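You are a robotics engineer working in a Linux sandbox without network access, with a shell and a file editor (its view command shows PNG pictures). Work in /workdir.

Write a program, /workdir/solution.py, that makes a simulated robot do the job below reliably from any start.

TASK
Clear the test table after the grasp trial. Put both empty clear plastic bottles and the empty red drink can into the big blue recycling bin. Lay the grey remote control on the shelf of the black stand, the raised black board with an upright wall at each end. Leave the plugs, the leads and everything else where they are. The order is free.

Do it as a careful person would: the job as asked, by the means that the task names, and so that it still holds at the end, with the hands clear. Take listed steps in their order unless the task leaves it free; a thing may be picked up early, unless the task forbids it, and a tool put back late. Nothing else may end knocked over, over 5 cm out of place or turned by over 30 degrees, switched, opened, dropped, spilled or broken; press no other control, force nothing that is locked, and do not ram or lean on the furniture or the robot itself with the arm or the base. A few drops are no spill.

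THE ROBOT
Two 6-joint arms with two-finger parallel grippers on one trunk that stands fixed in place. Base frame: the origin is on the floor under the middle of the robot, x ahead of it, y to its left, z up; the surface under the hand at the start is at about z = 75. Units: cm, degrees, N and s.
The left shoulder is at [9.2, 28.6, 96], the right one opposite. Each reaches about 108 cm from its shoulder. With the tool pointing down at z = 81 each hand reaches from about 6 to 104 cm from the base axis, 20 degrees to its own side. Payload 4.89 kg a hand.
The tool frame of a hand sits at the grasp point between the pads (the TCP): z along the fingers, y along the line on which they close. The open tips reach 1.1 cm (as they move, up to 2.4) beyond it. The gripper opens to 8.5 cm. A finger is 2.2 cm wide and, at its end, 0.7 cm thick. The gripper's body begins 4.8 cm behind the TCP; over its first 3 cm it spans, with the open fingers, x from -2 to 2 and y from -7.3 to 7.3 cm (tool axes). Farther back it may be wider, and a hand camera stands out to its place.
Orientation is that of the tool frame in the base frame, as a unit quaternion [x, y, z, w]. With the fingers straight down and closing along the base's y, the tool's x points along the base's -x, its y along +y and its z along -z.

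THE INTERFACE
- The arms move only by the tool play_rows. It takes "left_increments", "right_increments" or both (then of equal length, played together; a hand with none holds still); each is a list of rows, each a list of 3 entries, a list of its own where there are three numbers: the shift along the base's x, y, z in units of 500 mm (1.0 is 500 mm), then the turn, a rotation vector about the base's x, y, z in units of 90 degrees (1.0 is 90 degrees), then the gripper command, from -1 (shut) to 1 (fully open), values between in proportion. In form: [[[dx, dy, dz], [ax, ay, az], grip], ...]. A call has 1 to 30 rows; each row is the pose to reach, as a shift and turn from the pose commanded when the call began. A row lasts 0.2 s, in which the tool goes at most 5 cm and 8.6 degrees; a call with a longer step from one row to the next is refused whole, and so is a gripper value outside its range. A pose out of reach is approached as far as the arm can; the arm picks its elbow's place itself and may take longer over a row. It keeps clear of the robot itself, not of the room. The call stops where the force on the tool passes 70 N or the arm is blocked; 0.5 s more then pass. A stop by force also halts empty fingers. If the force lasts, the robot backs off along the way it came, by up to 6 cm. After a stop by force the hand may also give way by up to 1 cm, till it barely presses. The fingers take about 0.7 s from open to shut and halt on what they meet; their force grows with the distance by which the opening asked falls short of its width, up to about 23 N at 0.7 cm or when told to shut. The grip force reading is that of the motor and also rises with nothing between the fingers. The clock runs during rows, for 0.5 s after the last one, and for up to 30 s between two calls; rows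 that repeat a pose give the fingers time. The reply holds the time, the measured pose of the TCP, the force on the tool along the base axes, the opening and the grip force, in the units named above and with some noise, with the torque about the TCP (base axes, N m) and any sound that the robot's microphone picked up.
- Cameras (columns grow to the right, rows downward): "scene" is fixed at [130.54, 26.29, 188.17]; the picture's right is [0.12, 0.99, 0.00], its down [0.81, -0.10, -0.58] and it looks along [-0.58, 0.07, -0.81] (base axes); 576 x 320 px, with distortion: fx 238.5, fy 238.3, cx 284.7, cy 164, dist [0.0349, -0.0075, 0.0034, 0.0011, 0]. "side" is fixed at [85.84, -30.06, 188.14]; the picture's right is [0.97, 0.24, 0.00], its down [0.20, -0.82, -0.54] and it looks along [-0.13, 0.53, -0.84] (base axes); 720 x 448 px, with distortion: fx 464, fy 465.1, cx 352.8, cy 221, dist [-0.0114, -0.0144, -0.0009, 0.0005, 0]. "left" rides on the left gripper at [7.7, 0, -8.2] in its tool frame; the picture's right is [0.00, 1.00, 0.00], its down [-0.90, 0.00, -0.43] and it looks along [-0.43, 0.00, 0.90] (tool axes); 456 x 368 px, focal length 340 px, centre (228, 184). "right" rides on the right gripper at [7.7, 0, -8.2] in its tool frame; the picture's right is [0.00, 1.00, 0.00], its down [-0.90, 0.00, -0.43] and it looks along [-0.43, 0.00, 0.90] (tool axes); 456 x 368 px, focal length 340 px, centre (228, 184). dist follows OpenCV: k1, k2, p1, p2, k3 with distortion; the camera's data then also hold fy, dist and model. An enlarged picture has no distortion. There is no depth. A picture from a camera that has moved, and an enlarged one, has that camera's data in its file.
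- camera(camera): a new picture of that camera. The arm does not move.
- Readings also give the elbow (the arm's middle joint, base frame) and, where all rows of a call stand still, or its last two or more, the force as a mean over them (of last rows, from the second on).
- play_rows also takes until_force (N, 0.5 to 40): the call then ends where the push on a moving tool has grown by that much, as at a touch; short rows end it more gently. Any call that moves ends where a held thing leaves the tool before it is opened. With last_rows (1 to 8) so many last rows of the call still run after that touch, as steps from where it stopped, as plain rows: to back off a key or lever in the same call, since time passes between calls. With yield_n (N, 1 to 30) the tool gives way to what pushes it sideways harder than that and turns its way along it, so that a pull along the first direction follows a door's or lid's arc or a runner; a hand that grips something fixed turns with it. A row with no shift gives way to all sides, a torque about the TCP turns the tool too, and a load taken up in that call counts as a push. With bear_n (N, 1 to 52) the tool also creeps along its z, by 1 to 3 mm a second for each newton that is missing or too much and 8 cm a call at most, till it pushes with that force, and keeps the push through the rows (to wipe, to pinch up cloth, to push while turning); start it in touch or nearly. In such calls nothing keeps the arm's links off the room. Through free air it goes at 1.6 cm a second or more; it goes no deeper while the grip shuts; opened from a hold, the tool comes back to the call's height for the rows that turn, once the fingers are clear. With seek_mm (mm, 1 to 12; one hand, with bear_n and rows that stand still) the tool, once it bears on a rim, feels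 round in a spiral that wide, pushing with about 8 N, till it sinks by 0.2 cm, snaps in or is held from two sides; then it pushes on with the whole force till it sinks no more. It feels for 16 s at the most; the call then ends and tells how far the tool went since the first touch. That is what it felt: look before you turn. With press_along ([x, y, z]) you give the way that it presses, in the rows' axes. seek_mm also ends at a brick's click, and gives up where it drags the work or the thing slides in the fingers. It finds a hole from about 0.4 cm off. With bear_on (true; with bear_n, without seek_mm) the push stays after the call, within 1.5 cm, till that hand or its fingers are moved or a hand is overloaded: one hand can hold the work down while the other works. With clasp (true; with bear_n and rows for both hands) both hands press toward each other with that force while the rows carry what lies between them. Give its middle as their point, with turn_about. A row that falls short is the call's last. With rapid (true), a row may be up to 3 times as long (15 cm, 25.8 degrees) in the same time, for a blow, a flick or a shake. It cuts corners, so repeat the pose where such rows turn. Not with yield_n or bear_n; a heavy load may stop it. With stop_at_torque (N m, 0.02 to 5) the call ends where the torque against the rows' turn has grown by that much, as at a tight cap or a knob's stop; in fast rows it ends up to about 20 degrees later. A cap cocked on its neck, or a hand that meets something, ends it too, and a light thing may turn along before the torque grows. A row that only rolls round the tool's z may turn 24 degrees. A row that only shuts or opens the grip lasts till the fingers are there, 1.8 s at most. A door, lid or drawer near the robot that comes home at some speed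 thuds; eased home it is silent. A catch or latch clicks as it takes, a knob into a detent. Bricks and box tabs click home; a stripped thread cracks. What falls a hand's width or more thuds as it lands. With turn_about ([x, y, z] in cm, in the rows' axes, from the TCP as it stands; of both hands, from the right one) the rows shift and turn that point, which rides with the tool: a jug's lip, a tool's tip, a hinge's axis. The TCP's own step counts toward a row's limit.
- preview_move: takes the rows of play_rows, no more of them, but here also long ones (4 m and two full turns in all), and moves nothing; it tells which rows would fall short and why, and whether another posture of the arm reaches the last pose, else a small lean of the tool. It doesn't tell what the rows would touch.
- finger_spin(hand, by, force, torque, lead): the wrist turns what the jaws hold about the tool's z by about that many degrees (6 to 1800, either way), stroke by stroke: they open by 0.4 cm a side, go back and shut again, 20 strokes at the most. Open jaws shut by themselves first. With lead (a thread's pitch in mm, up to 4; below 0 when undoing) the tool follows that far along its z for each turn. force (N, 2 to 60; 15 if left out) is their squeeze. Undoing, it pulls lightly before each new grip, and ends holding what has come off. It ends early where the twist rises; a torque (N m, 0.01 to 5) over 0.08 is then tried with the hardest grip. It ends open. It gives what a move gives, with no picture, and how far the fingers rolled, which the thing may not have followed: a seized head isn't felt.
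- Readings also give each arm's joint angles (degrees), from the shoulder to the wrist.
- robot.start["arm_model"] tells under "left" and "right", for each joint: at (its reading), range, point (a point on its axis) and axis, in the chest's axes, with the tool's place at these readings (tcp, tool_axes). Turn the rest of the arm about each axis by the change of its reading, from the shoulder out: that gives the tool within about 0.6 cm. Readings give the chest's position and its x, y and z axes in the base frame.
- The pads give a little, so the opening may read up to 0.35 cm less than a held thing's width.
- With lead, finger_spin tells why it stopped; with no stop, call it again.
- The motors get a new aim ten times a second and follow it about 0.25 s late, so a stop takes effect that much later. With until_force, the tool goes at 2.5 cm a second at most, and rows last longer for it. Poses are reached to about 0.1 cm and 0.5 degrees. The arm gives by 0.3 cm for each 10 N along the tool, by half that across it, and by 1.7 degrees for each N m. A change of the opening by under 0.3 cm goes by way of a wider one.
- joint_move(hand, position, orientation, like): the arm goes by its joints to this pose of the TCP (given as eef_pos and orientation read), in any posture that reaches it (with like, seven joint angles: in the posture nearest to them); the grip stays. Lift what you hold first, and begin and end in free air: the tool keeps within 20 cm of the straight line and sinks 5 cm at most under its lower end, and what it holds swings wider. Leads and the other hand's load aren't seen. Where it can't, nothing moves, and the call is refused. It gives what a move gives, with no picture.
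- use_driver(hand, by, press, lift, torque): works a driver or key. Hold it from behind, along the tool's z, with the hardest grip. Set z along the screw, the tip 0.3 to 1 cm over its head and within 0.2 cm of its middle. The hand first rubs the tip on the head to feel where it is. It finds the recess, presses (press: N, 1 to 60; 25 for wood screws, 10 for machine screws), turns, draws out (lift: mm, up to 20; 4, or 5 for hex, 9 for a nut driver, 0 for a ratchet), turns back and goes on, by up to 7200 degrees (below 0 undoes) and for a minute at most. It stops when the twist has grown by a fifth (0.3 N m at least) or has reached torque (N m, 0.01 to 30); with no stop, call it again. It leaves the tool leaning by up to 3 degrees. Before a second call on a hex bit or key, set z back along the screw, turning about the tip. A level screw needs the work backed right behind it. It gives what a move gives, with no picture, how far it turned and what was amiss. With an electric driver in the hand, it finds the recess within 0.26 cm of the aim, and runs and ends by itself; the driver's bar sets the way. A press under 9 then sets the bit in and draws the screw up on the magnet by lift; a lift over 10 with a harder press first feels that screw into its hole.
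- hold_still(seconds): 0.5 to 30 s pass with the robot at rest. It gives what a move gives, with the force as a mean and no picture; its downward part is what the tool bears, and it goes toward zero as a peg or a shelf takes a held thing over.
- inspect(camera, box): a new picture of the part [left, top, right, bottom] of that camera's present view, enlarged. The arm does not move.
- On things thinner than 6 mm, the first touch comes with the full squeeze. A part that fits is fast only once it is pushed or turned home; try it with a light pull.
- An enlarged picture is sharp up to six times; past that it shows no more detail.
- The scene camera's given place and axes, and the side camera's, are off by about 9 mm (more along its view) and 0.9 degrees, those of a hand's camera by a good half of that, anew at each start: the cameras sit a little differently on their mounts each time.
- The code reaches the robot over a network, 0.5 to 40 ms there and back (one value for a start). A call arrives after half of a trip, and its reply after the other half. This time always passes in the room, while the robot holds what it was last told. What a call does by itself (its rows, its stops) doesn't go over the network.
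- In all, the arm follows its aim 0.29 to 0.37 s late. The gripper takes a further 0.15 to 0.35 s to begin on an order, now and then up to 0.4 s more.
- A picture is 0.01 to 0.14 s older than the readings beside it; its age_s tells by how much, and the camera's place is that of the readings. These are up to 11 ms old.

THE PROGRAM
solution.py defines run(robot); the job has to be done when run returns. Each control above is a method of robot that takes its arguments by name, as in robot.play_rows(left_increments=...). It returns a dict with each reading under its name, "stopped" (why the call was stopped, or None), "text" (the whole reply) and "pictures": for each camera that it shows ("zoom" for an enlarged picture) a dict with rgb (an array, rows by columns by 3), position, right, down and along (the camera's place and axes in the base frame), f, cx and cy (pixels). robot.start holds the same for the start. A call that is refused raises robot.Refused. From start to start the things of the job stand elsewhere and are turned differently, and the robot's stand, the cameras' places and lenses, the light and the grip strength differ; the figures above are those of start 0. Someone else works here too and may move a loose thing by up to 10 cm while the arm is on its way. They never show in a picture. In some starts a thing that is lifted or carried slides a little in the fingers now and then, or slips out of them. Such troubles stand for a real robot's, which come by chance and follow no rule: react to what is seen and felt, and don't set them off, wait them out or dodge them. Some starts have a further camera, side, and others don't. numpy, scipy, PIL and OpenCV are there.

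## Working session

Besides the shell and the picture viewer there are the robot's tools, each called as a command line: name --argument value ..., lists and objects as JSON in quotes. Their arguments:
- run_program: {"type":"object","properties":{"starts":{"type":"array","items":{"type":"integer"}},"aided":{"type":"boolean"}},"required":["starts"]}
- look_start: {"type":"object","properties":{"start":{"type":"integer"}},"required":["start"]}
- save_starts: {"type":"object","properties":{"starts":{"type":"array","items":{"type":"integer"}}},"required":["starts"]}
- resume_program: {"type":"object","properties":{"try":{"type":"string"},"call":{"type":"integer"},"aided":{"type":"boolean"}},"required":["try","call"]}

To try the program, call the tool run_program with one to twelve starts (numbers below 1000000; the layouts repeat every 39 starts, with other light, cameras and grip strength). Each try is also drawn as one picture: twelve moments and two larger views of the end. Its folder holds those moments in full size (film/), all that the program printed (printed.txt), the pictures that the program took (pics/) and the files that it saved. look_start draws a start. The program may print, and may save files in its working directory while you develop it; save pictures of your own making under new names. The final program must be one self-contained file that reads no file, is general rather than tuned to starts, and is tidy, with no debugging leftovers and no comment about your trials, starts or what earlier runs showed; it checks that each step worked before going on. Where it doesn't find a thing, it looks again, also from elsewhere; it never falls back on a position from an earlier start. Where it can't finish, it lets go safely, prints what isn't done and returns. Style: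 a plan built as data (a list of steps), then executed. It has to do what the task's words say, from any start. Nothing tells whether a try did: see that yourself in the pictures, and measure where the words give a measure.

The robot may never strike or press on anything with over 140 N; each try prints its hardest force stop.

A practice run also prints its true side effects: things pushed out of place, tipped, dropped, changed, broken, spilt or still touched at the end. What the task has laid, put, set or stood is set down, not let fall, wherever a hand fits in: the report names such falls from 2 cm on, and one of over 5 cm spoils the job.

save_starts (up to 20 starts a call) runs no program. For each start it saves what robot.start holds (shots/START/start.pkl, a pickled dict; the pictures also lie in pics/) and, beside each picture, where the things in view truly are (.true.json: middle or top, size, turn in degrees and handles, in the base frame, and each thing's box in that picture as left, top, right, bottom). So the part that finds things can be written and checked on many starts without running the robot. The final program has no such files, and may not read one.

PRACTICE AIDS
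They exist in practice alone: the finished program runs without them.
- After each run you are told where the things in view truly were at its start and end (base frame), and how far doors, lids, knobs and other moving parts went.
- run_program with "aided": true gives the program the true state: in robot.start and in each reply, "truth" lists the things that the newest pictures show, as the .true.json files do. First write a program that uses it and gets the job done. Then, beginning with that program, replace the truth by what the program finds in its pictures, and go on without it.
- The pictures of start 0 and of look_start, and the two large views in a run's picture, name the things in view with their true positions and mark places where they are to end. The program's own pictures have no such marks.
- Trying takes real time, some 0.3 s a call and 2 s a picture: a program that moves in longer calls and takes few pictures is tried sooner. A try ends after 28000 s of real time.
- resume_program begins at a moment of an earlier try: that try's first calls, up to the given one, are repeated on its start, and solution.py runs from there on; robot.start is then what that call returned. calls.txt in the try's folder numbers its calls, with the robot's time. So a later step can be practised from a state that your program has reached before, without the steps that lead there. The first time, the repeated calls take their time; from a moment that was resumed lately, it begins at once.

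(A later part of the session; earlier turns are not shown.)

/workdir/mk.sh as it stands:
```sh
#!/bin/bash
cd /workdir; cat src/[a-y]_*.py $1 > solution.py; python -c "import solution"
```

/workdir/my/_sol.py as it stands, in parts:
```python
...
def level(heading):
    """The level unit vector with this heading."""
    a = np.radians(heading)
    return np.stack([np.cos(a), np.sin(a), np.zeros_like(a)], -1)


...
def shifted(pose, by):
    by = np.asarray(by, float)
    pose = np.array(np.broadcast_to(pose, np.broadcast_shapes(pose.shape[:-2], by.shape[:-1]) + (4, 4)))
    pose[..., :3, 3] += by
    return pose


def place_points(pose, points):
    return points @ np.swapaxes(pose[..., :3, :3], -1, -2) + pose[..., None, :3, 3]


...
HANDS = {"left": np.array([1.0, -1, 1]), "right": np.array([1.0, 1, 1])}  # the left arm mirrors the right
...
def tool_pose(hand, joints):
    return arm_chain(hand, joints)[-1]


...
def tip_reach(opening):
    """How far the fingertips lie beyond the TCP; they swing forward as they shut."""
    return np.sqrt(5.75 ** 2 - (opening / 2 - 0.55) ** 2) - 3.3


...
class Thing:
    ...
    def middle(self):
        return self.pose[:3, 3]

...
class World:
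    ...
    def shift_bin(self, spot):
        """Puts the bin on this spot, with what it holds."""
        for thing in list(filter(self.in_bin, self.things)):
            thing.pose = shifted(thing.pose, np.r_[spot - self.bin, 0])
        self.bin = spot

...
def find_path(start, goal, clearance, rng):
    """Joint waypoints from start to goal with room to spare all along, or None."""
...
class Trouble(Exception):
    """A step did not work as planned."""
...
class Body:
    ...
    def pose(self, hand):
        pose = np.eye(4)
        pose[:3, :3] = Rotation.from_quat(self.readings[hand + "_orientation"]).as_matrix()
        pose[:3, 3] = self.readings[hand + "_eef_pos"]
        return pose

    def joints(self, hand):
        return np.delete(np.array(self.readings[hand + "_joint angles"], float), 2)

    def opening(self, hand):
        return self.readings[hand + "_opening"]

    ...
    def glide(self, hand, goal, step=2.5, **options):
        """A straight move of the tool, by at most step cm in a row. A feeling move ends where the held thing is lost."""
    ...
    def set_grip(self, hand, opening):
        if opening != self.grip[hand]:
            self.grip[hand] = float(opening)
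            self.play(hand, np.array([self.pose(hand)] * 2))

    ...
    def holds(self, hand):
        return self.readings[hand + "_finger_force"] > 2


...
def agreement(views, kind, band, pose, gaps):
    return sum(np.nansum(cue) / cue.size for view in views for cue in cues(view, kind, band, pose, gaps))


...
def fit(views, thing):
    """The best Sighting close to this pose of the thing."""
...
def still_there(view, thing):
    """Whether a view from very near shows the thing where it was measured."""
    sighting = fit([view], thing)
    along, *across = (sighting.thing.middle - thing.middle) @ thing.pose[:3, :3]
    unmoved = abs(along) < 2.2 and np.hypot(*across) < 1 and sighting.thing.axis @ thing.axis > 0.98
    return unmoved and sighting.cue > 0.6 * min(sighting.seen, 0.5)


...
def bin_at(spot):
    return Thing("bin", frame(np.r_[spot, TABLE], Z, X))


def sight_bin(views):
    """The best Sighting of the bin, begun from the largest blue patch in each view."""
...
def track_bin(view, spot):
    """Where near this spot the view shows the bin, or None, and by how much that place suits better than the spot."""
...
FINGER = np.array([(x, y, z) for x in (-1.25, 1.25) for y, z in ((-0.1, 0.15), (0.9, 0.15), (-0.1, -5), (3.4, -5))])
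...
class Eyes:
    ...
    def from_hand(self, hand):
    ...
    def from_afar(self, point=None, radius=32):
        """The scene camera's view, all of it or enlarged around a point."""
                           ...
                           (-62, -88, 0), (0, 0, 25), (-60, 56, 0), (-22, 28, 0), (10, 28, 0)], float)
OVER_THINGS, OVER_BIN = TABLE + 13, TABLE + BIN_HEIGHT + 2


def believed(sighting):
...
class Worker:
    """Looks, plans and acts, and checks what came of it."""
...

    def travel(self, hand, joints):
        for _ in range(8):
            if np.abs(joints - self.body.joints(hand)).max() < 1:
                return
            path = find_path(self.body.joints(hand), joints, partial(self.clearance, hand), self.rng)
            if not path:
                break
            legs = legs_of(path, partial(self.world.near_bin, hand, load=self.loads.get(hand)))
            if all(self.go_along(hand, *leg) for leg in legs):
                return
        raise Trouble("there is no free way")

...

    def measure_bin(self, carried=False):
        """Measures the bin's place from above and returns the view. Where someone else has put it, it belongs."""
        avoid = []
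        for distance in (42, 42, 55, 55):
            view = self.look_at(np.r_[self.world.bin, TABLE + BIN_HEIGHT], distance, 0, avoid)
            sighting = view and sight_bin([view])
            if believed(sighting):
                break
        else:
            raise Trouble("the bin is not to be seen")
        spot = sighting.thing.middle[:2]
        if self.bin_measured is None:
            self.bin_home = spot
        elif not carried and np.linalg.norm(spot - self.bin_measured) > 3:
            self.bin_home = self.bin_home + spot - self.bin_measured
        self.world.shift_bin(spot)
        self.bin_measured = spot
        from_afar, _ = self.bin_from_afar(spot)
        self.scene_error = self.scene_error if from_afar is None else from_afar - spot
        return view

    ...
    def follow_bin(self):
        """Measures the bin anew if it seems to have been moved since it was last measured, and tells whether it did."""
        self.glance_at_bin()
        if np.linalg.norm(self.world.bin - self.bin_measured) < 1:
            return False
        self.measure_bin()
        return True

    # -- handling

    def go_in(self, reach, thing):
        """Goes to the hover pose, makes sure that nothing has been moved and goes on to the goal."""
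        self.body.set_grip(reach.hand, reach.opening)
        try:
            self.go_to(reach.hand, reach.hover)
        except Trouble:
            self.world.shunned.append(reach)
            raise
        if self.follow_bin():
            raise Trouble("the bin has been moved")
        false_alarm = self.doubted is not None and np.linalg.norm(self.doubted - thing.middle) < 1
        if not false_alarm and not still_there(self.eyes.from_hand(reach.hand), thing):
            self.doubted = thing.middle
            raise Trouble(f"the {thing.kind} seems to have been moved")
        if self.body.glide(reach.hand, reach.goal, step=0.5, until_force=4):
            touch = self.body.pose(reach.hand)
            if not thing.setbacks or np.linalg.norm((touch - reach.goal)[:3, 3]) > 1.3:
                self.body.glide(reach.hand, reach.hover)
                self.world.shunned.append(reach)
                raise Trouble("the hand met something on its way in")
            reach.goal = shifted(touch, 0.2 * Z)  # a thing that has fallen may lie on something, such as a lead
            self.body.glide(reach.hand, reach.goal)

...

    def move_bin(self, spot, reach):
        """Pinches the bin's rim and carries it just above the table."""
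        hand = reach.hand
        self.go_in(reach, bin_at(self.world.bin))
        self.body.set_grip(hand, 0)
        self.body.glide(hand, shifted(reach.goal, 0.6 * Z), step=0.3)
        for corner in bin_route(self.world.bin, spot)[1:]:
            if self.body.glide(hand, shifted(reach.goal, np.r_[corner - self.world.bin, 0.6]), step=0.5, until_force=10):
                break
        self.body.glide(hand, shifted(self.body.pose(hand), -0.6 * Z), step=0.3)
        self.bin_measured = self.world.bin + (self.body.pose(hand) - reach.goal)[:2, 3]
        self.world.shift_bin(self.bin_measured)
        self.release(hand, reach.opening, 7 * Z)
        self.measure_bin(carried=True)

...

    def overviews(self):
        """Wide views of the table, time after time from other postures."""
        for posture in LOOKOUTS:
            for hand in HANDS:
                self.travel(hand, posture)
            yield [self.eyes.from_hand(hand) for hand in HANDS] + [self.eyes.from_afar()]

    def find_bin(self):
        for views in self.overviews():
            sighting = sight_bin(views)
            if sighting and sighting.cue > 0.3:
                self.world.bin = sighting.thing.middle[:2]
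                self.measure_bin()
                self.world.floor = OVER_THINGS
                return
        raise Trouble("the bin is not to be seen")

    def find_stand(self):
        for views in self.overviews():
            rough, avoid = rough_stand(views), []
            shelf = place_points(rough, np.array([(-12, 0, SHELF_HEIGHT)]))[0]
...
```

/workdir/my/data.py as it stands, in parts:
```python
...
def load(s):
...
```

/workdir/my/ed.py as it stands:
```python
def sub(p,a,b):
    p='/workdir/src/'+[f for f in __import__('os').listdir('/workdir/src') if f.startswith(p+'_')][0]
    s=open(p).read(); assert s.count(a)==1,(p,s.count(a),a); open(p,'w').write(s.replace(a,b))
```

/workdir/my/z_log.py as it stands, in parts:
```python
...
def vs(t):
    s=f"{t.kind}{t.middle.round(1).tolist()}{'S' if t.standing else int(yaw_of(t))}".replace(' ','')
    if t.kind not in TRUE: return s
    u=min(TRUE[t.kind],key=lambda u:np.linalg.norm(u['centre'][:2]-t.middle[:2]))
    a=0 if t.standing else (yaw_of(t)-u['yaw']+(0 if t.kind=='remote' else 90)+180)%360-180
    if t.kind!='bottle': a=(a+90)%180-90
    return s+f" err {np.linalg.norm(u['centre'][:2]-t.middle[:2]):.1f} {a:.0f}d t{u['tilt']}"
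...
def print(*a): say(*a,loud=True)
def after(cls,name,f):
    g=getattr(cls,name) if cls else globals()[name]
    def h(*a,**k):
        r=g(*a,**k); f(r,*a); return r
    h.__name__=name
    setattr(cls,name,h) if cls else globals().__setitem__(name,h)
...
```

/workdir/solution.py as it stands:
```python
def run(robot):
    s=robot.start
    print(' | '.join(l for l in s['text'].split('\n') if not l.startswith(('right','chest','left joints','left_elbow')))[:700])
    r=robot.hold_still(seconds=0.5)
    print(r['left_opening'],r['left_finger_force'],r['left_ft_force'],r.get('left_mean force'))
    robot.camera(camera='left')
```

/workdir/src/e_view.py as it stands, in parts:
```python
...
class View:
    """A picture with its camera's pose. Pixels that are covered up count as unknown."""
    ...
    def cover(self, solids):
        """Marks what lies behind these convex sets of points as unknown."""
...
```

```bash
cd /workdir/my && cat > e62.py <<'EOF'
from ed import *
sub('c', '''        return self.readings[hand + "_finger_force"] > 2
''', '''        return self.readings[hand + "_finger_force"] > 2 and self.opening(hand) > 0.25
''')
sub('h', '''OVER_THINGS, OVER_BIN = TABLE + 13, TABLE + BIN_HEIGHT + 2
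''', '''OVER_THINGS, OVER_BIN = TABLE + 13, TABLE + BIN_HEIGHT + 2
HEADROOM = 12.0  # how far a held thing may rise above the higher end of its way
''')
sub('h', '''    def travel(self, hand, joints):
''', '''    def path_to(self, hand, joints):
        """A free path to the posture, or None. A held thing is kept low where that can be done."""
        start, clearance = self.body.joints(hand), partial(self.clearance, hand)
        ceiling = tool_pose(hand, np.array([start, joints]))[:, 2, 3].max() + HEADROOM

        def under_ceiling(postures):
            return np.minimum(clearance(postures), ceiling - tool_pose(hand, postures)[:, 2, 3])

        low = hand in self.loads and find_path(start, joints, under_ceiling, self.rng)
        return low or find_path(start, joints, clearance, self.rng)

    def travel(self, hand, joints):
''')
sub('h', '''            path = find_path(self.body.joints(hand), joints, partial(self.clearance, hand), self.rng)
''', '''            path = self.path_to(hand, joints)
''')
sub('h', '''    def measure_bin(self, carried=False):
''', '''    def overviews(self):
        """Wide views of the table, time after time from other postures."""
        for posture in LOOKOUTS:
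            for hand in HANDS:
                self.travel(hand, posture)
            yield [self.eyes.from_hand(hand) for hand in HANDS] + [self.eyes.from_afar()]

    def spot_bin(self):
        """Finds the bin roughly, wherever it is; the hands stay above its height meanwhile."""
        floor, self.world.floor = self.world.floor, OVER_BIN
        try:
            sighting = next((s for s in map(sight_bin, self.overviews()) if s and s.cue > 0.3), None)
        finally:
            self.world.floor = floor
        if not sighting:
            raise Trouble("the bin is not to be seen")
        self.world.shift_bin(sighting.thing.middle[:2])

    def measure_bin(self, carried=False):
''')
sub('h', '''        for distance in (42, 42, 55, 55):
''', '''        for attempt, distance in enumerate((42, 42, 42, 55, 55)):
            if attempt == 2:
                self.spot_bin()
''')
sub('h', '''    def overviews(self):
        """Wide views of the table, time after time from other postures."""
        for posture in LOOKOUTS:
            for hand in HANDS:
                self.travel(hand, posture)
            yield [self.eyes.from_hand(hand) for hand in HANDS] + [self.eyes.from_afar()]

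    def find_bin(self):
        for views in self.overviews():
            sighting = sight_bin(views)
            if sighting and sighting.cue > 0.3:
                self.world.bin = sighting.thing.middle[:2]
                self.measure_bin()
                self.world.floor = OVER_THINGS
                return
        raise Trouble("the bin is not to be seen")
''', '''    def find_bin(self):
        self.spot_bin()
        self.measure_bin()
        self.world.floor = OVER_THINGS
''')
sub('h', '''    # -- handling

''', '''    def seems_moved(self, hand, thing):
        """Whether the hand's camera misses the thing at its place. A place that has been measured again is trusted."""
        false_alarm = self.doubted is not None and np.linalg.norm(self.doubted - thing.middle) < 1
        if false_alarm or still_there(self.eyes.from_hand(hand), thing):
            return False
        self.doubted = thing.middle
        return True

    # -- handling

''')
sub('h', '''        false_alarm = self.doubted is not None and np.linalg.norm(self.doubted - thing.middle) < 1
        if not false_alarm and not still_there(self.eyes.from_hand(reach.hand), thing):
            self.doubted = thing.middle
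            raise''', '''        if self.seems_moved(reach.hand, thing):
            raise''')
sub('h', '''    def move_bin(self, spot, reach):
        """Pinches the bin's rim and carries it just above the table."""
        hand = reach.hand
        self.go_in(reach, bin_at(self.world.bin))
        self.body.set_grip(hand, 0)
''', '''    def pinch_rim(self, reach):
        hand = reach.hand
        self.go_in(reach, bin_at(self.world.bin))
        if not self.seems_moved(hand, bin_at(self.world.bin)):
            self.body.set_grip(hand, 0)
        if not self.body.holds(hand):
            self.body.set_grip(hand, reach.opening)
            self.body.glide(hand, reach.hover)
            raise Trouble("the bin's rim is not where it was seen")

    def move_bin(self, spot, reach):
        """Pinches the bin's rim and carries it just above the table."""
        hand = reach.hand
        try:
            self.pinch_rim(reach)
        except Trouble:
            self.measure_bin()
            raise
''')
EOF
python e62.py && cd .. && cat > my/z_rim.py <<'EOF'

def rimlog(r,s,hand,t):
    if t.kind=='bin': print('rimcheck moved' if r else 'rimcheck ok',s.body.pose(hand)[2,3].round(),vs(t))
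after(Worker,'seems_moved',rimlog)
after(Worker,'pinch_rim',lambda r,s,reach:print('pinch',s.body.opening(reach.hand)))
after(Worker,'spot_bin',lambda r,s:print('spot',vs(bin_at(s.world.bin))))
EOF
./mk.sh "my/z_log.py my/z_rim.py"
```

```text
(no output)
```

run_program --starts '[94,95,37,21,15,7]' --aided true

```text
start 94: the program ran to its end; ended at 680 s after 326 calls; force stops 0; side effects: none; picture: runs/061_start94/film.png
truly, at the start (base frame, cm): water bottle middle [69.4, 5.1, 78.1], turned -121.0 degrees; recycling bin middle [31.4, 30.3, 88.5], turned 86.0 degrees; water bottle middle [83.1, 20.3, 78.1], turned -21.0 degrees; drink can middle [34.8, 59.5, 81.1], turned -146.0 degrees; remote control middle [104.8, 12.4, 75.9], turned 107.0 degrees; black stand shelf top [96.8, 54.8, 100.6], turned -90.0 degrees
truly, at the end (base frame, cm): water bottle middle [27.4, 40.8, 85.5], turned -74.0 degrees; recycling bin middle [33.2, 38.4, 88.5], turned 89.0 degrees; water bottle middle [37.7, 41.8, 85.5], turned 77.0 degrees; drink can middle [33.7, 33.6, 81.5], turned -17.0 degrees; remote control middle [87.6, 54.6, 101.5], turned 132.0 degrees; black stand shelf top [96.8, 54.8, 100.6], turned -90.0 degrees
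truly, parts that move: rail carriage slides from 0 (shut) to 90 (open) mm: 0 at the start, 0 to 0 on the way, 0 at the end; remote power button slides from 0 (shut) to 1 (open) mm: -0 at the start, -0 to -0 on the way, -0 at the end; remote brighter button slides from 0 (shut) to 1 (open) mm: -0 at the start, -0 to -0 on the way, -0 at the end; remote page one button slides from 0 (shut) to 1 (open) mm: -0 at the start, -0 to -0 on the way, -0 at the end; remote page three button slides from 0 (shut) to 1 (open) mm: -0 at the start, -0 to -0 on the way, -0 at the end; remote dimmer button slides from 0 (shut) to 1 (open) mm: -0 at the start, -0 to -0 on the way, -0 at the end; remote page two button slides from 0 (shut) to 1 (open) mm: -0 at the start, -0 to -0 on the way, -0 at the end; remote page four button slides from 0 (shut) to 1 (open) mm: -0 at the start, -0 to -0 on the way, -0 at the end
18 p4 mount 5 0.82
28 p7 mount 6 0.82
28 p9 spot bin[31.6,30.6,75.0]S err 0.4 0d t0
32 p10 mount 7 0.81
35 p12 mount 8 0.81
44 p15 mount 9 0.81
49 p16 mount 10 0.8
54 p17 mount 11 0.8
63 p18 mount 12 0.8
71 p20 mount 13 0.8
77 p23 mount 14 0.8
88 p26 rimcheck ok 108.0 bin[31.1,30.1,75.0]S err 0.3 0d t0
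92 p27 rimcheck moved 101.0 bin[31.1,30.1,75.0]S err 8.5 0d t0
101 p28 mount 15 0.8
101 p29 the bin's rim is not where it was seen; trying again
111 p31 mount 16 0.8
492 p97 rimcheck ok 108.0 bin[33.0,38.7,75.0]S err 0.2 0d t0
496 p98 rimcheck ok 101.0 bin[33.0,38.7,75.0]S err 0.2 0d t0
498 p98 pinch 0.77
637 p114 rimcheck ok 108.0 bin[31.8,64.7,75.0]S err 0.2 0d t0
642 p115 rimcheck ok 101.0 bin[31.8,64.7,75.0]S err 0.2 0d t0
643 p115 pinch 0.76
680 p117 All is done.

start 95: the program ran to its end; ended at 569 s after 273 calls; force stops 0; side effects: none; picture: runs/061_start95/film.png
truly, at the start (base frame, cm): water bottle middle [69.4, 5.1, 78.1], turned -121.0 degrees; recycling bin middle [36.1, 59.1, 88.5], turned 66.0 degrees; water bottle middle [83.1, 20.3, 78.1], turned -21.0 degrees; drink can middle [40.9, 80.6, 81.1], turned 176.0 degrees; remote control middle [104.7, 9.1, 75.9], turned -122.0 degrees; black stand shelf top [96.8, 54.8, 100.6], turned -90.0 degrees
truly, at the end (base frame, cm): water bottle middle [30.9, 59.4, 85.5], turned -150.0 degrees; recycling bin middle [36.1, 59.1, 88.5], turned 66.0 degrees; water bottle middle [38.2, 63.5, 85.5], turned 105.0 degrees; drink can middle [38.0, 54.9, 81.5], turned -98.0 degrees; remote control middle [87.2, 55.1, 101.5], turned 132.0 degrees; black stand shelf top [96.8, 54.8, 100.6], turned -90.0 degrees
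truly, parts that move: turntable run button slides from 0 (shut) to 2 (open) mm: -0 at the start, -0 to -0 on the way, -0 at the end; remote dimmer button slides from 0 (shut) to 1 (open) mm: -0 at the start, -0 to -0 on the way, -0 at the end; remote page two button slides from 0 (shut) to 1 (open) mm: -0 at the start, -0 to -0 on the way, -0 at the end; remote power button slides from 0 (shut) to 1 (open) mm: -0 at the start, -0 to -0 on the way, -0 at the end; remote brighter button slides from 0 (shut) to 1 (open) mm: -0 at the start, -0 to -0 on the way, -0 at the end; remote page four button slides from 0 (shut) to 1 (open) mm: -0 at the start, -0 to -0 on the way, -0 at the end; remote page one button slides from 0 (shut) to 1 (open) mm: -0 at the start, -0 to -0 on the way, -0 at the end; remote page three button slides from 0 (shut) to 1 (open) mm: -0 at the start, -0 to -0 on the way, -0 at the end
23 p7 spot bin[38.5,60.3,75.0]S err 2.7 0d t0
108 p28 the can slipped out of the fingers; trying again
569 p97 All is done.

start 37: the program ran to its end; ended at 557 s after 262 calls; force stops 0; side effects: none; picture: runs/061_start37/film.png
truly, at the start (base frame, cm): water bottle middle [69.4, -34.9, 78.1], turned -121.0 degrees; recycling bin middle [31.1, -9.6, 88.5], turned -72.0 degrees; water bottle middle [83.1, -19.7, 78.1], turned -21.0 degrees; drink can middle [38.0, 25.0, 81.1], turned 5.0 degrees; remote control middle [98.8, -29.6, 75.9], turned -80.0 degrees; black stand shelf top [96.8, 14.8, 100.6], turned -90.0 degrees
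truly, at the end (base frame, cm): water bottle middle [31.8, -13.6, 85.5], turned 65.0 degrees; recycling bin middle [29.9, -9.4, 88.5], turned -79.0 degrees; water bottle middle [31.4, -4.7, 85.5], turned 106.0 degrees; drink can middle [24.3, -9.9, 81.5], turned -170.0 degrees; remote control middle [81.8, 12.8, 101.5], turned 60.0 degrees; black stand shelf top [96.8, 14.8, 100.6], turned -90.0 degrees
truly, parts that move: rail carriage slides from 0 (shut) to 90 (open) mm: 0 at the start, 0 to 0 on the way, 0 at the end; remote page four button slides from 0 (shut) to 1 (open) mm: -0 at the start, -0 to -0 on the way, -0 at the end; remote page two button slides from 0 (shut) to 1 (open) mm: -0 at the start, -0 to -0 on the way, -0 at the end; remote dimmer button slides from 0 (shut) to 1 (open) mm: -0 at the start, -0 to -0 on the way, -0 at the end; remote page three button slides from 0 (shut) to 1 (open) mm: -0 at the start, -0 to -0 on the way, -0 at the end; remote page one button slides from 0 (shut) to 1 (open) mm: -0 at the start, -0 to -0 on the way, -0 at the end; remote brighter button slides from 0 (shut) to 1 (open) mm: -0 at the start, -0 to -0 on the way, -0 at the end; remote power button slides from 0 (shut) to 1 (open) mm: -0 at the start, -0 to -0 on the way, -0 at the end
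22 p7 spot bin[30.9,-9.8,75.0]S err 0.3 0d t0
351 p63 rimcheck ok 108.0 bin[30.8,-9.7,75.0]S err 0.3 0d t0
355 p64 rimcheck ok 101.0 bin[30.8,-9.7,75.0]S err 0.3 0d t0
357 p64 pinch 0.81
497 p80 rimcheck ok 108.0 bin[32.2,16.9,75.0]S err 0.5 0d t0
501 p81 rimcheck moved 101.0 bin[32.2,16.9,75.0]S err 0.5 0d t0
509 p83 the bin's rim is not where it was seen; trying again
517 p86 rimcheck ok 108.0 bin[32.0,16.6,75.0]S err 0.4 0d t0
521 p86 rimcheck ok 101.0 bin[32.0,16.6,75.0]S err 0.4 0d t0
523 p86 pinch 0.6
557 p88 All is done.

start 21: the program ran to its end; ended at 638 s after 304 calls; force stops 0; side effects: none; picture: runs/061_start21/film.png
truly, at the start (base frame, cm): water bottle middle [69.4, -64.9, 78.1], turned -121.0 degrees; recycling bin middle [32.0, -48.9, 88.5], turned -92.0 degrees; water bottle middle [83.1, -49.7, 78.1], turned -21.0 degrees; drink can middle [47.8, 6.0, 81.1], turned -39.0 degrees; remote control middle [98.3, -60.9, 75.9], turned 81.0 degrees; black stand shelf top [96.7, -15.2, 100.6], turned -90.0 degrees
truly, at the end (base frame, cm): water bottle middle [27.4, -48.6, 85.5], turned -94.0 degrees; recycling bin middle [32.2, -48.8, 88.5], turned -94.0 degrees; water bottle middle [34.5, -53.6, 85.5], turned 87.0 degrees; drink can middle [35.1, -44.3, 81.5], turned -11.0 degrees; remote control middle [82.2, -15.0, 101.5], turned -108.0 degrees; black stand shelf top [96.7, -15.2, 100.6], turned -90.0 degrees
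truly, parts that move: turntable run button slides from 0 (shut) to 2 (open) mm: -0 at the start, -0 to -0 on the way, -0 at the end; rail carriage slides from 0 (shut) to 90 (open) mm: 0 at the start, 0 to 0 on the way, 0 at the end; remote brighter button slides from 0 (shut) to 1 (open) mm: -0 at the start, -0 to -0 on the way, -0 at the end; remote page one button slides from 0 (shut) to 1 (open) mm: -0 at the start, -0 to -0 on the way, -0 at the end; remote power button slides from 0 (shut) to 1 (open) mm: -0 at the start, -0 to -0 on the way, -0 at the end; remote page three button slides from 0 (shut) to 1 (open) mm: -0 at the start, -0 to -0 on the way, -0 at the end; remote page two button slides from 0 (shut) to 1 (open) mm: -0 at the start, -0 to -0 on the way, -0 at the end; remote dimmer button slides from 0 (shut) to 1 (open) mm: -0 at the start, -0 to -0 on the way, -0 at the end
23 p7 spot bin[32.1,-49.0,75.0]S err 0.1 0d t0
444 p76 rimcheck ok 108.0 bin[32.1,-48.8,75.0]S err 0.1 0d t0
448 p77 rimcheck ok 101.0 bin[32.1,-48.8,75.0]S err 0.1 0d t0
450 p77 pinch 0.59
578 p93 rimcheck ok 108.0 bin[31.6,-74.6,75.0]S err 0.1 0d t0
582 p94 rimcheck moved 101.0 bin[31.6,-74.6,75.0]S err 0.1 0d t0
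590 p96 the bin's rim is not where it was seen; trying again
598 p99 rimcheck ok 108.0 bin[31.5,-74.4,75.0]S err 0.3 0d t0
602 p99 rimcheck ok 101.0 bin[31.5,-74.4,75.0]S err 0.3 0d t0
604 p99 pinch 0.59
638 p101 All is done.

start 15: the program ran to its end; ended at 767 s after 368 calls; force stops 0; side effects: none; picture: runs/061_start15/film.png
truly, at the start (base frame, cm): water bottle middle [69.4, -34.9, 78.1], turned -121.0 degrees; recycling bin middle [35.2, -25.0, 88.5], turned 166.0 degrees; water bottle middle [83.1, -19.7, 78.1], turned -21.0 degrees; drink can middle [51.5, 22.0, 81.1], turned -102.0 degrees; remote control middle [103.8, -31.5, 75.9], turned -68.0 degrees; black stand shelf top [96.8, 14.8, 100.6], turned -90.0 degrees
truly, at the end (base frame, cm): water bottle middle [36.4, -30.6, 85.5], turned 29.0 degrees; recycling bin middle [33.4, -25.0, 88.5], turned 169.0 degrees; water bottle middle [35.5, -20.9, 85.5], turned 43.0 degrees; drink can middle [28.4, -25.7, 81.5], turned 110.0 degrees; remote control middle [81.4, 14.6, 101.5], turned 72.0 degrees; black stand shelf top [96.8, 14.8, 100.6], turned -90.0 degrees
truly, parts that move: rail carriage slides from 0 (shut) to 90 (open) mm: 0 at the start, 0 to 0 on the way, 0 at the end; arm supply main switch turns from 0 (shut) to 90 (open) degrees: 0 at the start, 0 to 0 on the way, 0 at the end; remote power button slides from 0 (shut) to 1 (open) mm: -0 at the start, -0 to -0 on the way, -0 at the end; remote page four button slides from 0 (shut) to 1 (open) mm: -0 at the start, -0 to -0 on the way, -0 at the end; remote page two button slides from 0 (shut) to 1 (open) mm: -0 at the start, -0 to -0 on the way, -0 at the end; remote dimmer button slides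 from 0 (shut) to 1 (open) mm: -0 at the start, -0 to -0 on the way, -0 at the end; remote page three button slides from 0 (shut) to 1 (open) mm: -0 at the start, -0 to -0 on the way, -0 at the end; remote page one button slides from 0 (shut) to 1 (open) mm: -0 at the start, -0 to -0 on the way, -0 at the end
20 p7 spot bin[35.0,-25.0,75.0]S err 0.2 0d t0
434 p74 rimcheck ok 108.0 bin[35.1,-25.1,75.0]S err 0.2 0d t0
438 p75 rimcheck ok 101.0 bin[35.1,-25.1,75.0]S err 0.2 0d t0
440 p75 pinch 0.59
597 p98 the remote slipped out of the fingers; trying again
726 p123 rimcheck ok 108.0 bin[32.7,1.0,75.0]S err 0.2 0d t0
731 p124 rimcheck ok 101.0 bin[32.7,1.0,75.0]S err 0.2 0d t0
732 p124 pinch 0.61
767 p126 All is done.

start 7: the program ran to its end; ended at 756 s after 338 calls; force stops 0; side effects: none; picture: runs/061_start7/film.png
truly, at the start (base frame, cm): water bottle middle [69.4, 5.1, 78.1], turned -121.0 degrees; recycling bin middle [35.1, 28.5, 88.5], turned -85.0 degrees; water bottle middle [83.1, 20.3, 78.1], turned -21.0 degrees; drink can middle [29.5, 72.1, 81.1], turned 59.0 degrees; remote control middle [105.7, 12.3, 75.9], turned -78.0 degrees; black stand shelf top [96.8, 54.8, 100.6], turned -90.0 degrees
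truly, at the end (base frame, cm): water bottle middle [39.6, 25.8, 85.5], turned 42.0 degrees; recycling bin middle [35.0, 27.9, 88.5], turned -79.0 degrees; water bottle middle [35.0, 32.9, 85.5], turned 121.0 degrees; drink can middle [30.7, 25.6, 81.5], turned -164.0 degrees; remote control middle [91.2, 54.8, 101.5], turned 60.0 degrees; black stand shelf top [96.8, 54.8, 100.6], turned -90.0 degrees
truly, parts that move: rail carriage slides from 0 (shut) to 90 (open) mm: 0 at the start, 0 to 0 on the way, 0 at the end; remote power button slides from 0 (shut) to 1 (open) mm: -0 at the start, -0 to -0 on the way, -0 at the end; remote page four button slides from 0 (shut) to 1 (open) mm: -0 at the start, -0 to -0 on the way, -0 at the end; remote page two button slides from 0 (shut) to 1 (open) mm: -0 at the start, -0 to -0 on the way, -0 at the end; remote page three button slides from 0 (shut) to 1 (open) mm: -0 at the start, -0 to -0 on the way, -0 at the end; remote dimmer button slides from 0 (shut) to 1 (open) mm: -0 at the start, -0 to -0 on the way, -0 at the end; remote page one button slides from 0 (shut) to 1 (open) mm: -0 at the start, -0 to -0 on the way, -0 at the end; remote brighter button slides from 0 (shut) to 1 (open) mm: -0 at the start, -0 to -0 on the way, -0 at the end
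22 p7 spot bin[35.0,28.0,75.0]S err 0.6 0d t0
104 p27 rimcheck ok 108.0 bin[35.4,28.1,75.0]S err 0.5 0d t0
108 p28 rimcheck moved 101.0 bin[35.4,28.1,75.0]S err 0.5 0d t0
117 p30 the bin's rim is not where it was seen; trying again
154 p39 rimcheck ok 108.0 bin[35.1,28.9,75.0]S err 0.4 0d t0
158 p39 rimcheck ok 101.0 bin[35.1,28.9,75.0]S err 0.4 0d t0
160 p39 pinch 0.66
546 p88 rimcheck ok 108.0 bin[30.6,2.4,75.0]S err 0.4 0d t0
550 p89 rimcheck ok 101.0 bin[30.6,2.4,75.0]S err 0.4 0d t0
552 p89 pinch 0.6
702 p105 rimcheck ok 108.0 bin[32.8,-23.5,75.0]S err 0.4 0d t0
706 p106 rimcheck ok 101.0 bin[32.8,-23.5,75.0]S err 0.4 0d t0
708 p106 pinch 0.62
756 p108 All is done.
```

```bash
cd /workdir && ./mk.sh && cd my && cat > t76.py <<'EOF'
from lib import *
import pickle,re
rng=np.random.default_rng(0)
for run in sorted(glob.glob('/workdir/runs/061_*')):
    L=pickle.load(open(run+'/log.pkl','rb')); wh,mo=pickle.load(open(run+'/eyes.pkl','rb'))
    seen=set()
    for m in re.finditer(r'p(\d+) rimcheck (\w+) 101.0 bin\[([-\d.]+),([-\d.]+)',open(run+'/trace.txt').read()):
        n=int(m[1]); e=L[n-1]
        if e['note']!='seems_moved' or abs(e['readings'][e['cam']+'_eef_pos'][2]-101)>1: continue
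        h=e['cam']; v=View(e['reply']['pictures'][h],wh[h],mo[h]); spot=np.array([float(m[3]),float(m[4])])
        pose=np.eye(4); pose[:3,:3]=Rotation.from_quat(e['readings'][h+'_orientation']).as_matrix(); pose[:3,3]=e['readings'][h+'_eef_pos']
        o=e['readings'][h+'_opening']; finger=FINGER+(0,o/2,tip_reach(o)); v.cover([place_points(pose,finger*k) for k in HANDS.values()])
        s=fit([v],bin_at(spot)); best,gain=track_bin(v,spot)
        sc=lambda p:agreement([v],'bin',None,bin_at(p).pose,(0.7,1.5,2.5))
        off=[sc(spot+4*level(a)[:2]) for a in np.arange(0,360,45.)]
        print(run[-7:],n,m[2],'fit',(s.thing.middle[:2]-spot).round(1),'cue %.2f seen %.2f'%(s.cue,s.seen),'| track',None if best is None else (best-spot).round(1),'gain %.2f score %.2f'%(gain,sc(spot)),'off4 max %.2f'%max(off))
EOF
OMP_NUM_THREADS=1 timeout 500 python -u t76.py; sed -n 1,125p ../src/e_view.py | grep -n -A22 "def contrast"
```

```text
start15 75 ok fit [-0. -0.] cue 0.16 seen 0.15 | track None gain 0.04 score 0.10 off4 max 0.09
start15 124 ok fit [1. 0.] cue 0.14 seen 0.18 | track None gain 0.03 score 0.11 off4 max 0.08
start21 77 ok fit [ 0.7 -0.3] cue 0.13 seen 0.14 | track None gain 0.05 score 0.08 off4 max 0.04
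start21 94 moved fit [ 1.4 -0.3] cue 0.13 seen 0.16 | track None gain 0.04 score 0.10 off4 max 0.04
start37 64 ok fit [0.  0.1] cue 0.15 seen 0.15 | track None gain 0.06 score 0.09 off4 max 0.07
start37 81 moved fit [ 1.5 -0.5] cue 0.11 seen 0.17 | track None gain 0.10 score 0.05 off4 max 0.05
_start7 28 moved fit [1.7 0.5] cue 0.12 seen 0.19 | track None gain 0.08 score 0.05 off4 max 0.07
_start7 89 ok fit [0.7 0.3] cue 0.17 seen 0.17 | track None gain 0.02 score 0.11 off4 max 0.06
_start7 106 ok fit [0.4 0. ] cue 0.18 seen 0.17 | track None gain 0.05 score 0.11 off4 max 0.11
start94 27 moved fit [-0.8  1.1] cue 0.01 seen 0.12 | track None gain 0.12 score 0.00 off4 max 0.04
start94 98 ok fit [0.8 0.1] cue 0.10 seen 0.16 | track None gain 0.04 score 0.07 off4 max 0.04
start94 115 ok fit [0.7 0.2] cue 0.13 seen 0.16 | track None gain 0.04 score 0.08 off4 max 0.03
83:    def contrast(self, outline, colour, full, gaps):
84-        """For points all along an outline: how much more of the colour lies inside than outside."""
85-        lengths = np.r_[0, np.cumsum(np.linalg.norm(np.diff(outline, axis=0), axis=1))]
86-        stations = np.linspace(0, lengths[-1], 161)
87-        line = np.stack([np.interp(stations, lengths, outline[:, i]) for i in (0, 1)], 1)
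88-        outward = unit(np.diff(line, axis=0))[:, ::-1] * (1, -1) * np.sign(cv2.contourArea(outline.astype(np.float32), True))
89-        steps = np.multiply.outer(np.outer((-1, 1), gaps), outward)
90-        inside, outside = self.sample(colour, (line[1:] + line[:-1]) / 2 + steps)
91-        return np.clip((inside - outside) / full, -1, 1)
92-
93-
94-def solid(outline, sides=32):
95-    """Points on the surface that an outline of (x, radius) pairs sweeps around the x axis."""
96-    around = level(np.arange(sides) * 360 / sides)[:, [2, 0, 1]]
97-    return np.concatenate([x * X + radius * around for x, radius in outline])
98-
99-
100-# The edge of an open finger's pad as its hand's camera sees it: x, y and z in the tool frame.
101-PAD_EDGE = np.array([(1.0, 4.85, 0.93), (1.0, 4.25, 0.93), (0.7, 4.25, 1.1), (-0.7, 4.25, 1.1), (-0.98, 4.25, 0.98),
102-                     (-1.1, 4.25, 0.7), (-1.1, 4.25, -0.8)])
103-
104-
105-def search_simplex(score, start, steps):
```

```bash
cd /workdir/my && cat > e63.py <<'EOF'
from ed import *
sub('f', '''    unmoved = abs(along) < 2.2 and np.hypot(*across) < 1 and sighting.thing.axis @ thing.axis > 0.98
''', '''    sideways = 2.2 if thing.kind == "bin" else 1  # little of the bin's rim is in view
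    unmoved = abs(along) < 2.2 and np.hypot(*across) < sideways and sighting.thing.axis @ thing.axis > 0.98
''')
EOF
python e63.py && cd .. && cat > my/z_miss.py <<'EOF'

MISS=[1]; _pinch=Worker.pinch_rim
def pinch_rim(s,reach):
    if not MISS[0]: return _pinch(s,reach)
    MISS[0]=0; s.go_in(reach,bin_at(s.world.bin)); reach.goal=shifted(reach.goal,4*Z); s.body.glide(reach.hand,reach.goal); print('MISS')
Worker.pinch_rim=pinch_rim
EOF
./mk.sh "my/z_log.py my/z_rim.py my/z_miss.py"
```

```text
(no output)
```

run_program --starts '[37,7]' --aided true

```text
start 37: the program ran to its end; ended at 603 s after 279 calls; force stops 0; side effects: none; picture: runs/062_start37/film.png
truly, at the start (base frame, cm): water bottle middle [69.4, -34.9, 78.1], turned -121.0 degrees; recycling bin middle [31.1, -9.6, 88.5], turned -72.0 degrees; water bottle middle [83.1, -19.7, 78.1], turned -21.0 degrees; drink can middle [38.0, 25.0, 81.1], turned 5.0 degrees; remote control middle [98.8, -29.6, 75.9], turned -80.0 degrees; black stand shelf top [96.8, 14.8, 100.6], turned -90.0 degrees
truly, at the end (base frame, cm): water bottle middle [31.7, -13.5, 85.5], turned -30.0 degrees; recycling bin middle [29.7, -9.6, 88.5], turned -79.0 degrees; water bottle middle [31.9, -4.7, 85.5], turned 112.0 degrees; drink can middle [23.5, -10.0, 81.5], turned -169.0 degrees; remote control middle [81.7, 12.7, 101.5], turned 60.0 degrees; black stand shelf top [96.8, 14.8, 100.6], turned -90.0 degrees
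truly, parts that move: rail carriage slides from 0 (shut) to 90 (open) mm: 0 at the start, 0 to 0 on the way, 0 at the end; arm supply main switch turns from 0 (shut) to 90 (open) degrees: 0 at the start, 0 to 0 on the way, 0 at the end; remote page four button slides from 0 (shut) to 1 (open) mm: -0 at the start, -0 to -0 on the way, -0 at the end; remote page two button slides from 0 (shut) to 1 (open) mm: -0 at the start, -0 to -0 on the way, -0 at the end; remote dimmer button slides from 0 (shut) to 1 (open) mm: -0 at the start, -0 to -0 on the way, -0 at the end; remote page three button slides from 0 (shut) to 1 (open) mm: -0 at the start, -0 to -0 on the way, -0 at the end; remote page one button slides from 0 (shut) to 1 (open) mm: -0 at the start, -0 to -0 on the way, -0 at the end; remote brighter button slides from 0 (shut) to 1 (open) mm: -0 at the start, -0 to -0 on the way, -0 at the end
22 p7 spot bin[30.9,-9.8,75.0]S err 0.3 0d t0
343 p58 rimcheck ok 108.0 bin[30.8,-9.7,75.0]S err 0.3 0d t0
349 p58 MISS
384 p63 spot bin[30.8,-9.8,75.0]S err 0.3 0d t0
394 p65 bin[30.2,-9.0,75.0]S err 1.1 0d t0
418 p71 rimcheck ok 108.0 bin[30.8,-9.6,75.0]S err 0.3 0d t0
422 p72 rimcheck ok 101.0 bin[30.8,-9.6,75.0]S err 0.3 0d t0
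424 p72 pinch 0.75
562 p88 rimcheck ok 108.0 bin[32.5,16.8,75.0]S err 0.5 0d t0
566 p89 rimcheck ok 101.0 bin[32.5,16.8,75.0]S err 0.5 0d t0
568 p89 pinch 0.58
603 p91 All is done.

start 7: the program ran to its end; ended at 824 s after 377 calls; force stops 0; side effects: none; picture: runs/062_start7/film.png
truly, at the start (base frame, cm): water bottle middle [69.4, 5.1, 78.1], turned -121.0 degrees; recycling bin middle [35.1, 28.5, 88.5], turned -85.0 degrees; water bottle middle [83.1, 20.3, 78.1], turned -21.0 degrees; drink can middle [29.5, 72.1, 81.1], turned 59.0 degrees; remote control middle [105.7, 12.3, 75.9], turned -78.0 degrees; black stand shelf top [96.8, 54.8, 100.6], turned -90.0 degrees
truly, at the end (base frame, cm): water bottle middle [40.1, 26.2, 85.5], turned -11.0 degrees; recycling bin middle [35.2, 27.9, 88.5], turned -79.0 degrees; water bottle middle [34.9, 32.8, 85.5], turned 125.0 degrees; drink can middle [32.2, 24.9, 81.5], turned -172.0 degrees; remote control middle [87.0, 55.2, 101.5], turned -48.0 degrees; black stand shelf top [96.8, 54.8, 100.6], turned -90.0 degrees
truly, parts that move: rail carriage slides from 0 (shut) to 90 (open) mm: 0 at the start, 0 to 0 on the way, 0 at the end; remote power button slides from 0 (shut) to 1 (open) mm: -0 at the start, -0 to -0 on the way, -0 at the end; remote page four button slides from 0 (shut) to 1 (open) mm: -0 at the start, -0 to -0 on the way, -0 at the end; remote page two button slides from 0 (shut) to 1 (open) mm: -0 at the start, -0 to -0 on the way, -0 at the end; remote dimmer button slides from 0 (shut) to 1 (open) mm: -0 at the start, -0 to -0 on the way, -0 at the end; remote page three button slides from 0 (shut) to 1 (open) mm: -0 at the start, -0 to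 -0 on the way, -0 at the end; remote page one button slides from 0 (shut) to 1 (open) mm: -0 at the start, -0 to -0 on the way, -0 at the end; remote brighter button slides from 0 (shut) to 1 (open) mm: -0 at the start, -0 to -0 on the way, -0 at the end
22 p7 spot bin[35.0,27.9,75.0]S err 0.6 0d t0
102 p27 rimcheck ok 108.0 bin[35.4,28.1,75.0]S err 0.5 0d t0
108 p27 MISS
152 p32 spot bin[35.0,27.9,75.0]S err 0.6 0d t0
196 p45 rimcheck ok 108.0 bin[35.4,28.1,75.0]S err 0.5 0d t0
200 p46 rimcheck ok 101.0 bin[35.4,28.1,75.0]S err 0.5 0d t0
202 p46 pinch 0.74
253 p52 the can seems to have been moved; trying again
610 p107 rimcheck ok 108.0 bin[31.4,1.6,75.0]S err 0.4 0d t0
614 p108 rimcheck ok 101.0 bin[31.4,1.6,75.0]S err 0.4 0d t0
616 p108 pinch 0.58
761 p124 rimcheck ok 108.0 bin[33.5,-24.4,75.0]S err 0.4 0d t0
765 p125 rimcheck ok 101.0 bin[33.5,-24.4,75.0]S err 0.4 0d t0
767 p125 pinch 0.59
824 p127 All is done.
```

```bash
cd /workdir && ./mk.sh && cp solution.py my/solution_063.py && awk 'length>128' solution.py | wc -l; grep -nE "open\(|pickle|truth|debug|TODO|MISS" solution.py; diff my/solution_054.py solution.py; md5sum solution.py
```

```text
0
565c565
<         return self.readings[hand + "_finger_force"] > 2
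---
>         return self.readings[hand + "_finger_force"] > 2 and self.opening(hand) > 0.25
1225c1225,1226
<     unmoved = abs(along) < 2.2 and np.hypot(*across) < 1 and sighting.thing.axis @ thing.axis > 0.98
---
>     sideways = 2.2 if thing.kind == "bin" else 1  # little of the bin's rim is in view
>     unmoved = abs(along) < 2.2 and np.hypot(*across) < sideways and sighting.thing.axis @ thing.axis > 0.98
1459a1461
> HEADROOM = 12.0  # how far a held thing may rise above the higher end of its way
1490a1493,1503
>     def path_to(self, hand, joints):
>         """A free path to the posture, or None. A held thing is kept low where that can be done."""
>         start, clearance = self.body.joints(hand), partial(self.clearance, hand)
>         ceiling = tool_pose(hand, np.array([start, joints]))[:, 2, 3].max() + HEADROOM
> 
>         def under_ceiling(postures):
>             return np.minimum(clearance(postures), ceiling - tool_pose(hand, postures)[:, 2, 3])
> 
>         low = hand in self.loads and find_path(start, joints, under_ceiling, self.rng)
>         return low or find_path(start, joints, clearance, self.rng)
> 
1495c1508
<             path = find_path(self.body.joints(hand), joints, partial(self.clearance, hand), self.rng)
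---
>             path = self.path_to(hand, joints)
1615a1629,1646
>     def overviews(self):
>         """Wide views of the table, time after time from other postures."""
>         for posture in LOOKOUTS:
>             for hand in HANDS:
>                 self.travel(hand, posture)
>             yield [self.eyes.from_hand(hand) for hand in HANDS] + [self.eyes.from_afar()]
> 
>     def spot_bin(self):
>         """Finds the bin roughly, wherever it is; the hands stay above its height meanwhile."""
>         floor, self.world.floor = self.world.floor, OVER_BIN
>         try:
>             sighting = next((s for s in map(sight_bin, self.overviews()) if s and s.cue > 0.3), None)
>         finally:
>             self.world.floor = floor
>         if not sighting:
>             raise Trouble("the bin is not to be seen")
>         self.world.shift_bin(sighting.thing.middle[:2])
> 
1619c1650,1652
<         for distance in (42, 42, 55, 55):
---
>         for attempt, distance in enumerate((42, 42, 42, 55, 55)):
>             if attempt == 2:
>                 self.spot_bin()
1664a1698,1705
>     def seems_moved(self, hand, thing):
>         """Whether the hand's camera misses the thing at its place. A place that has been measured again is trusted."""
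>         false_alarm = self.doubted is not None and np.linalg.norm(self.doubted - thing.middle) < 1
>         if false_alarm or still_there(self.eyes.from_hand(hand), thing):
>             return False
>         self.doubted = thing.middle
>         return True
> 
1677,1679c1718
<         false_alarm = self.doubted is not None and np.linalg.norm(self.doubted - thing.middle) < 1
<         if not false_alarm and not still_there(self.eyes.from_hand(reach.hand), thing):
<             self.doubted = thing.middle
---
>         if self.seems_moved(reach.hand, thing):
1800a1840,1849
>     def pinch_rim(self, reach):
>         hand = reach.hand
>         self.go_in(reach, bin_at(self.world.bin))
>         if not self.seems_moved(hand, bin_at(self.world.bin)):
>             self.body.set_grip(hand, 0)
>         if not self.body.holds(hand):
>             self.body.set_grip(hand, reach.opening)
>             self.body.glide(hand, reach.hover)
>             raise Trouble("the bin's rim is not where it was seen")
> 
1804,1805c1853,1857
<         self.go_in(reach, bin_at(self.world.bin))
<         self.body.set_grip(hand, 0)
---
>         try:
>             self.pinch_rim(reach)
>         except Trouble:
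>             self.measure_bin()
>             raise
1858,1864d1909
<     def overviews(self):
<         """Wide views of the table, time after time from other postures."""
<         for posture in LOOKOUTS:
<             for hand in HANDS:
<                 self.travel(hand, posture)
<             yield [self.eyes.from_hand(hand) for hand in HANDS] + [self.eyes.from_afar()]
< 
1866,1873c1911,1913
<         for views in self.overviews():
<             sighting = sight_bin(views)
<             if sighting and sighting.cue > 0.3:
<                 self.world.bin = sighting.thing.middle[:2]
<                 self.measure_bin()
<                 self.world.floor = OVER_THINGS
<                 return
<         raise Trouble("the bin is not to be seen")
---
>         self.spot_bin()
>         self.measure_bin()
>         self.world.floor = OVER_THINGS
e5142769e582ca393698334980c6d356  solution.py
```

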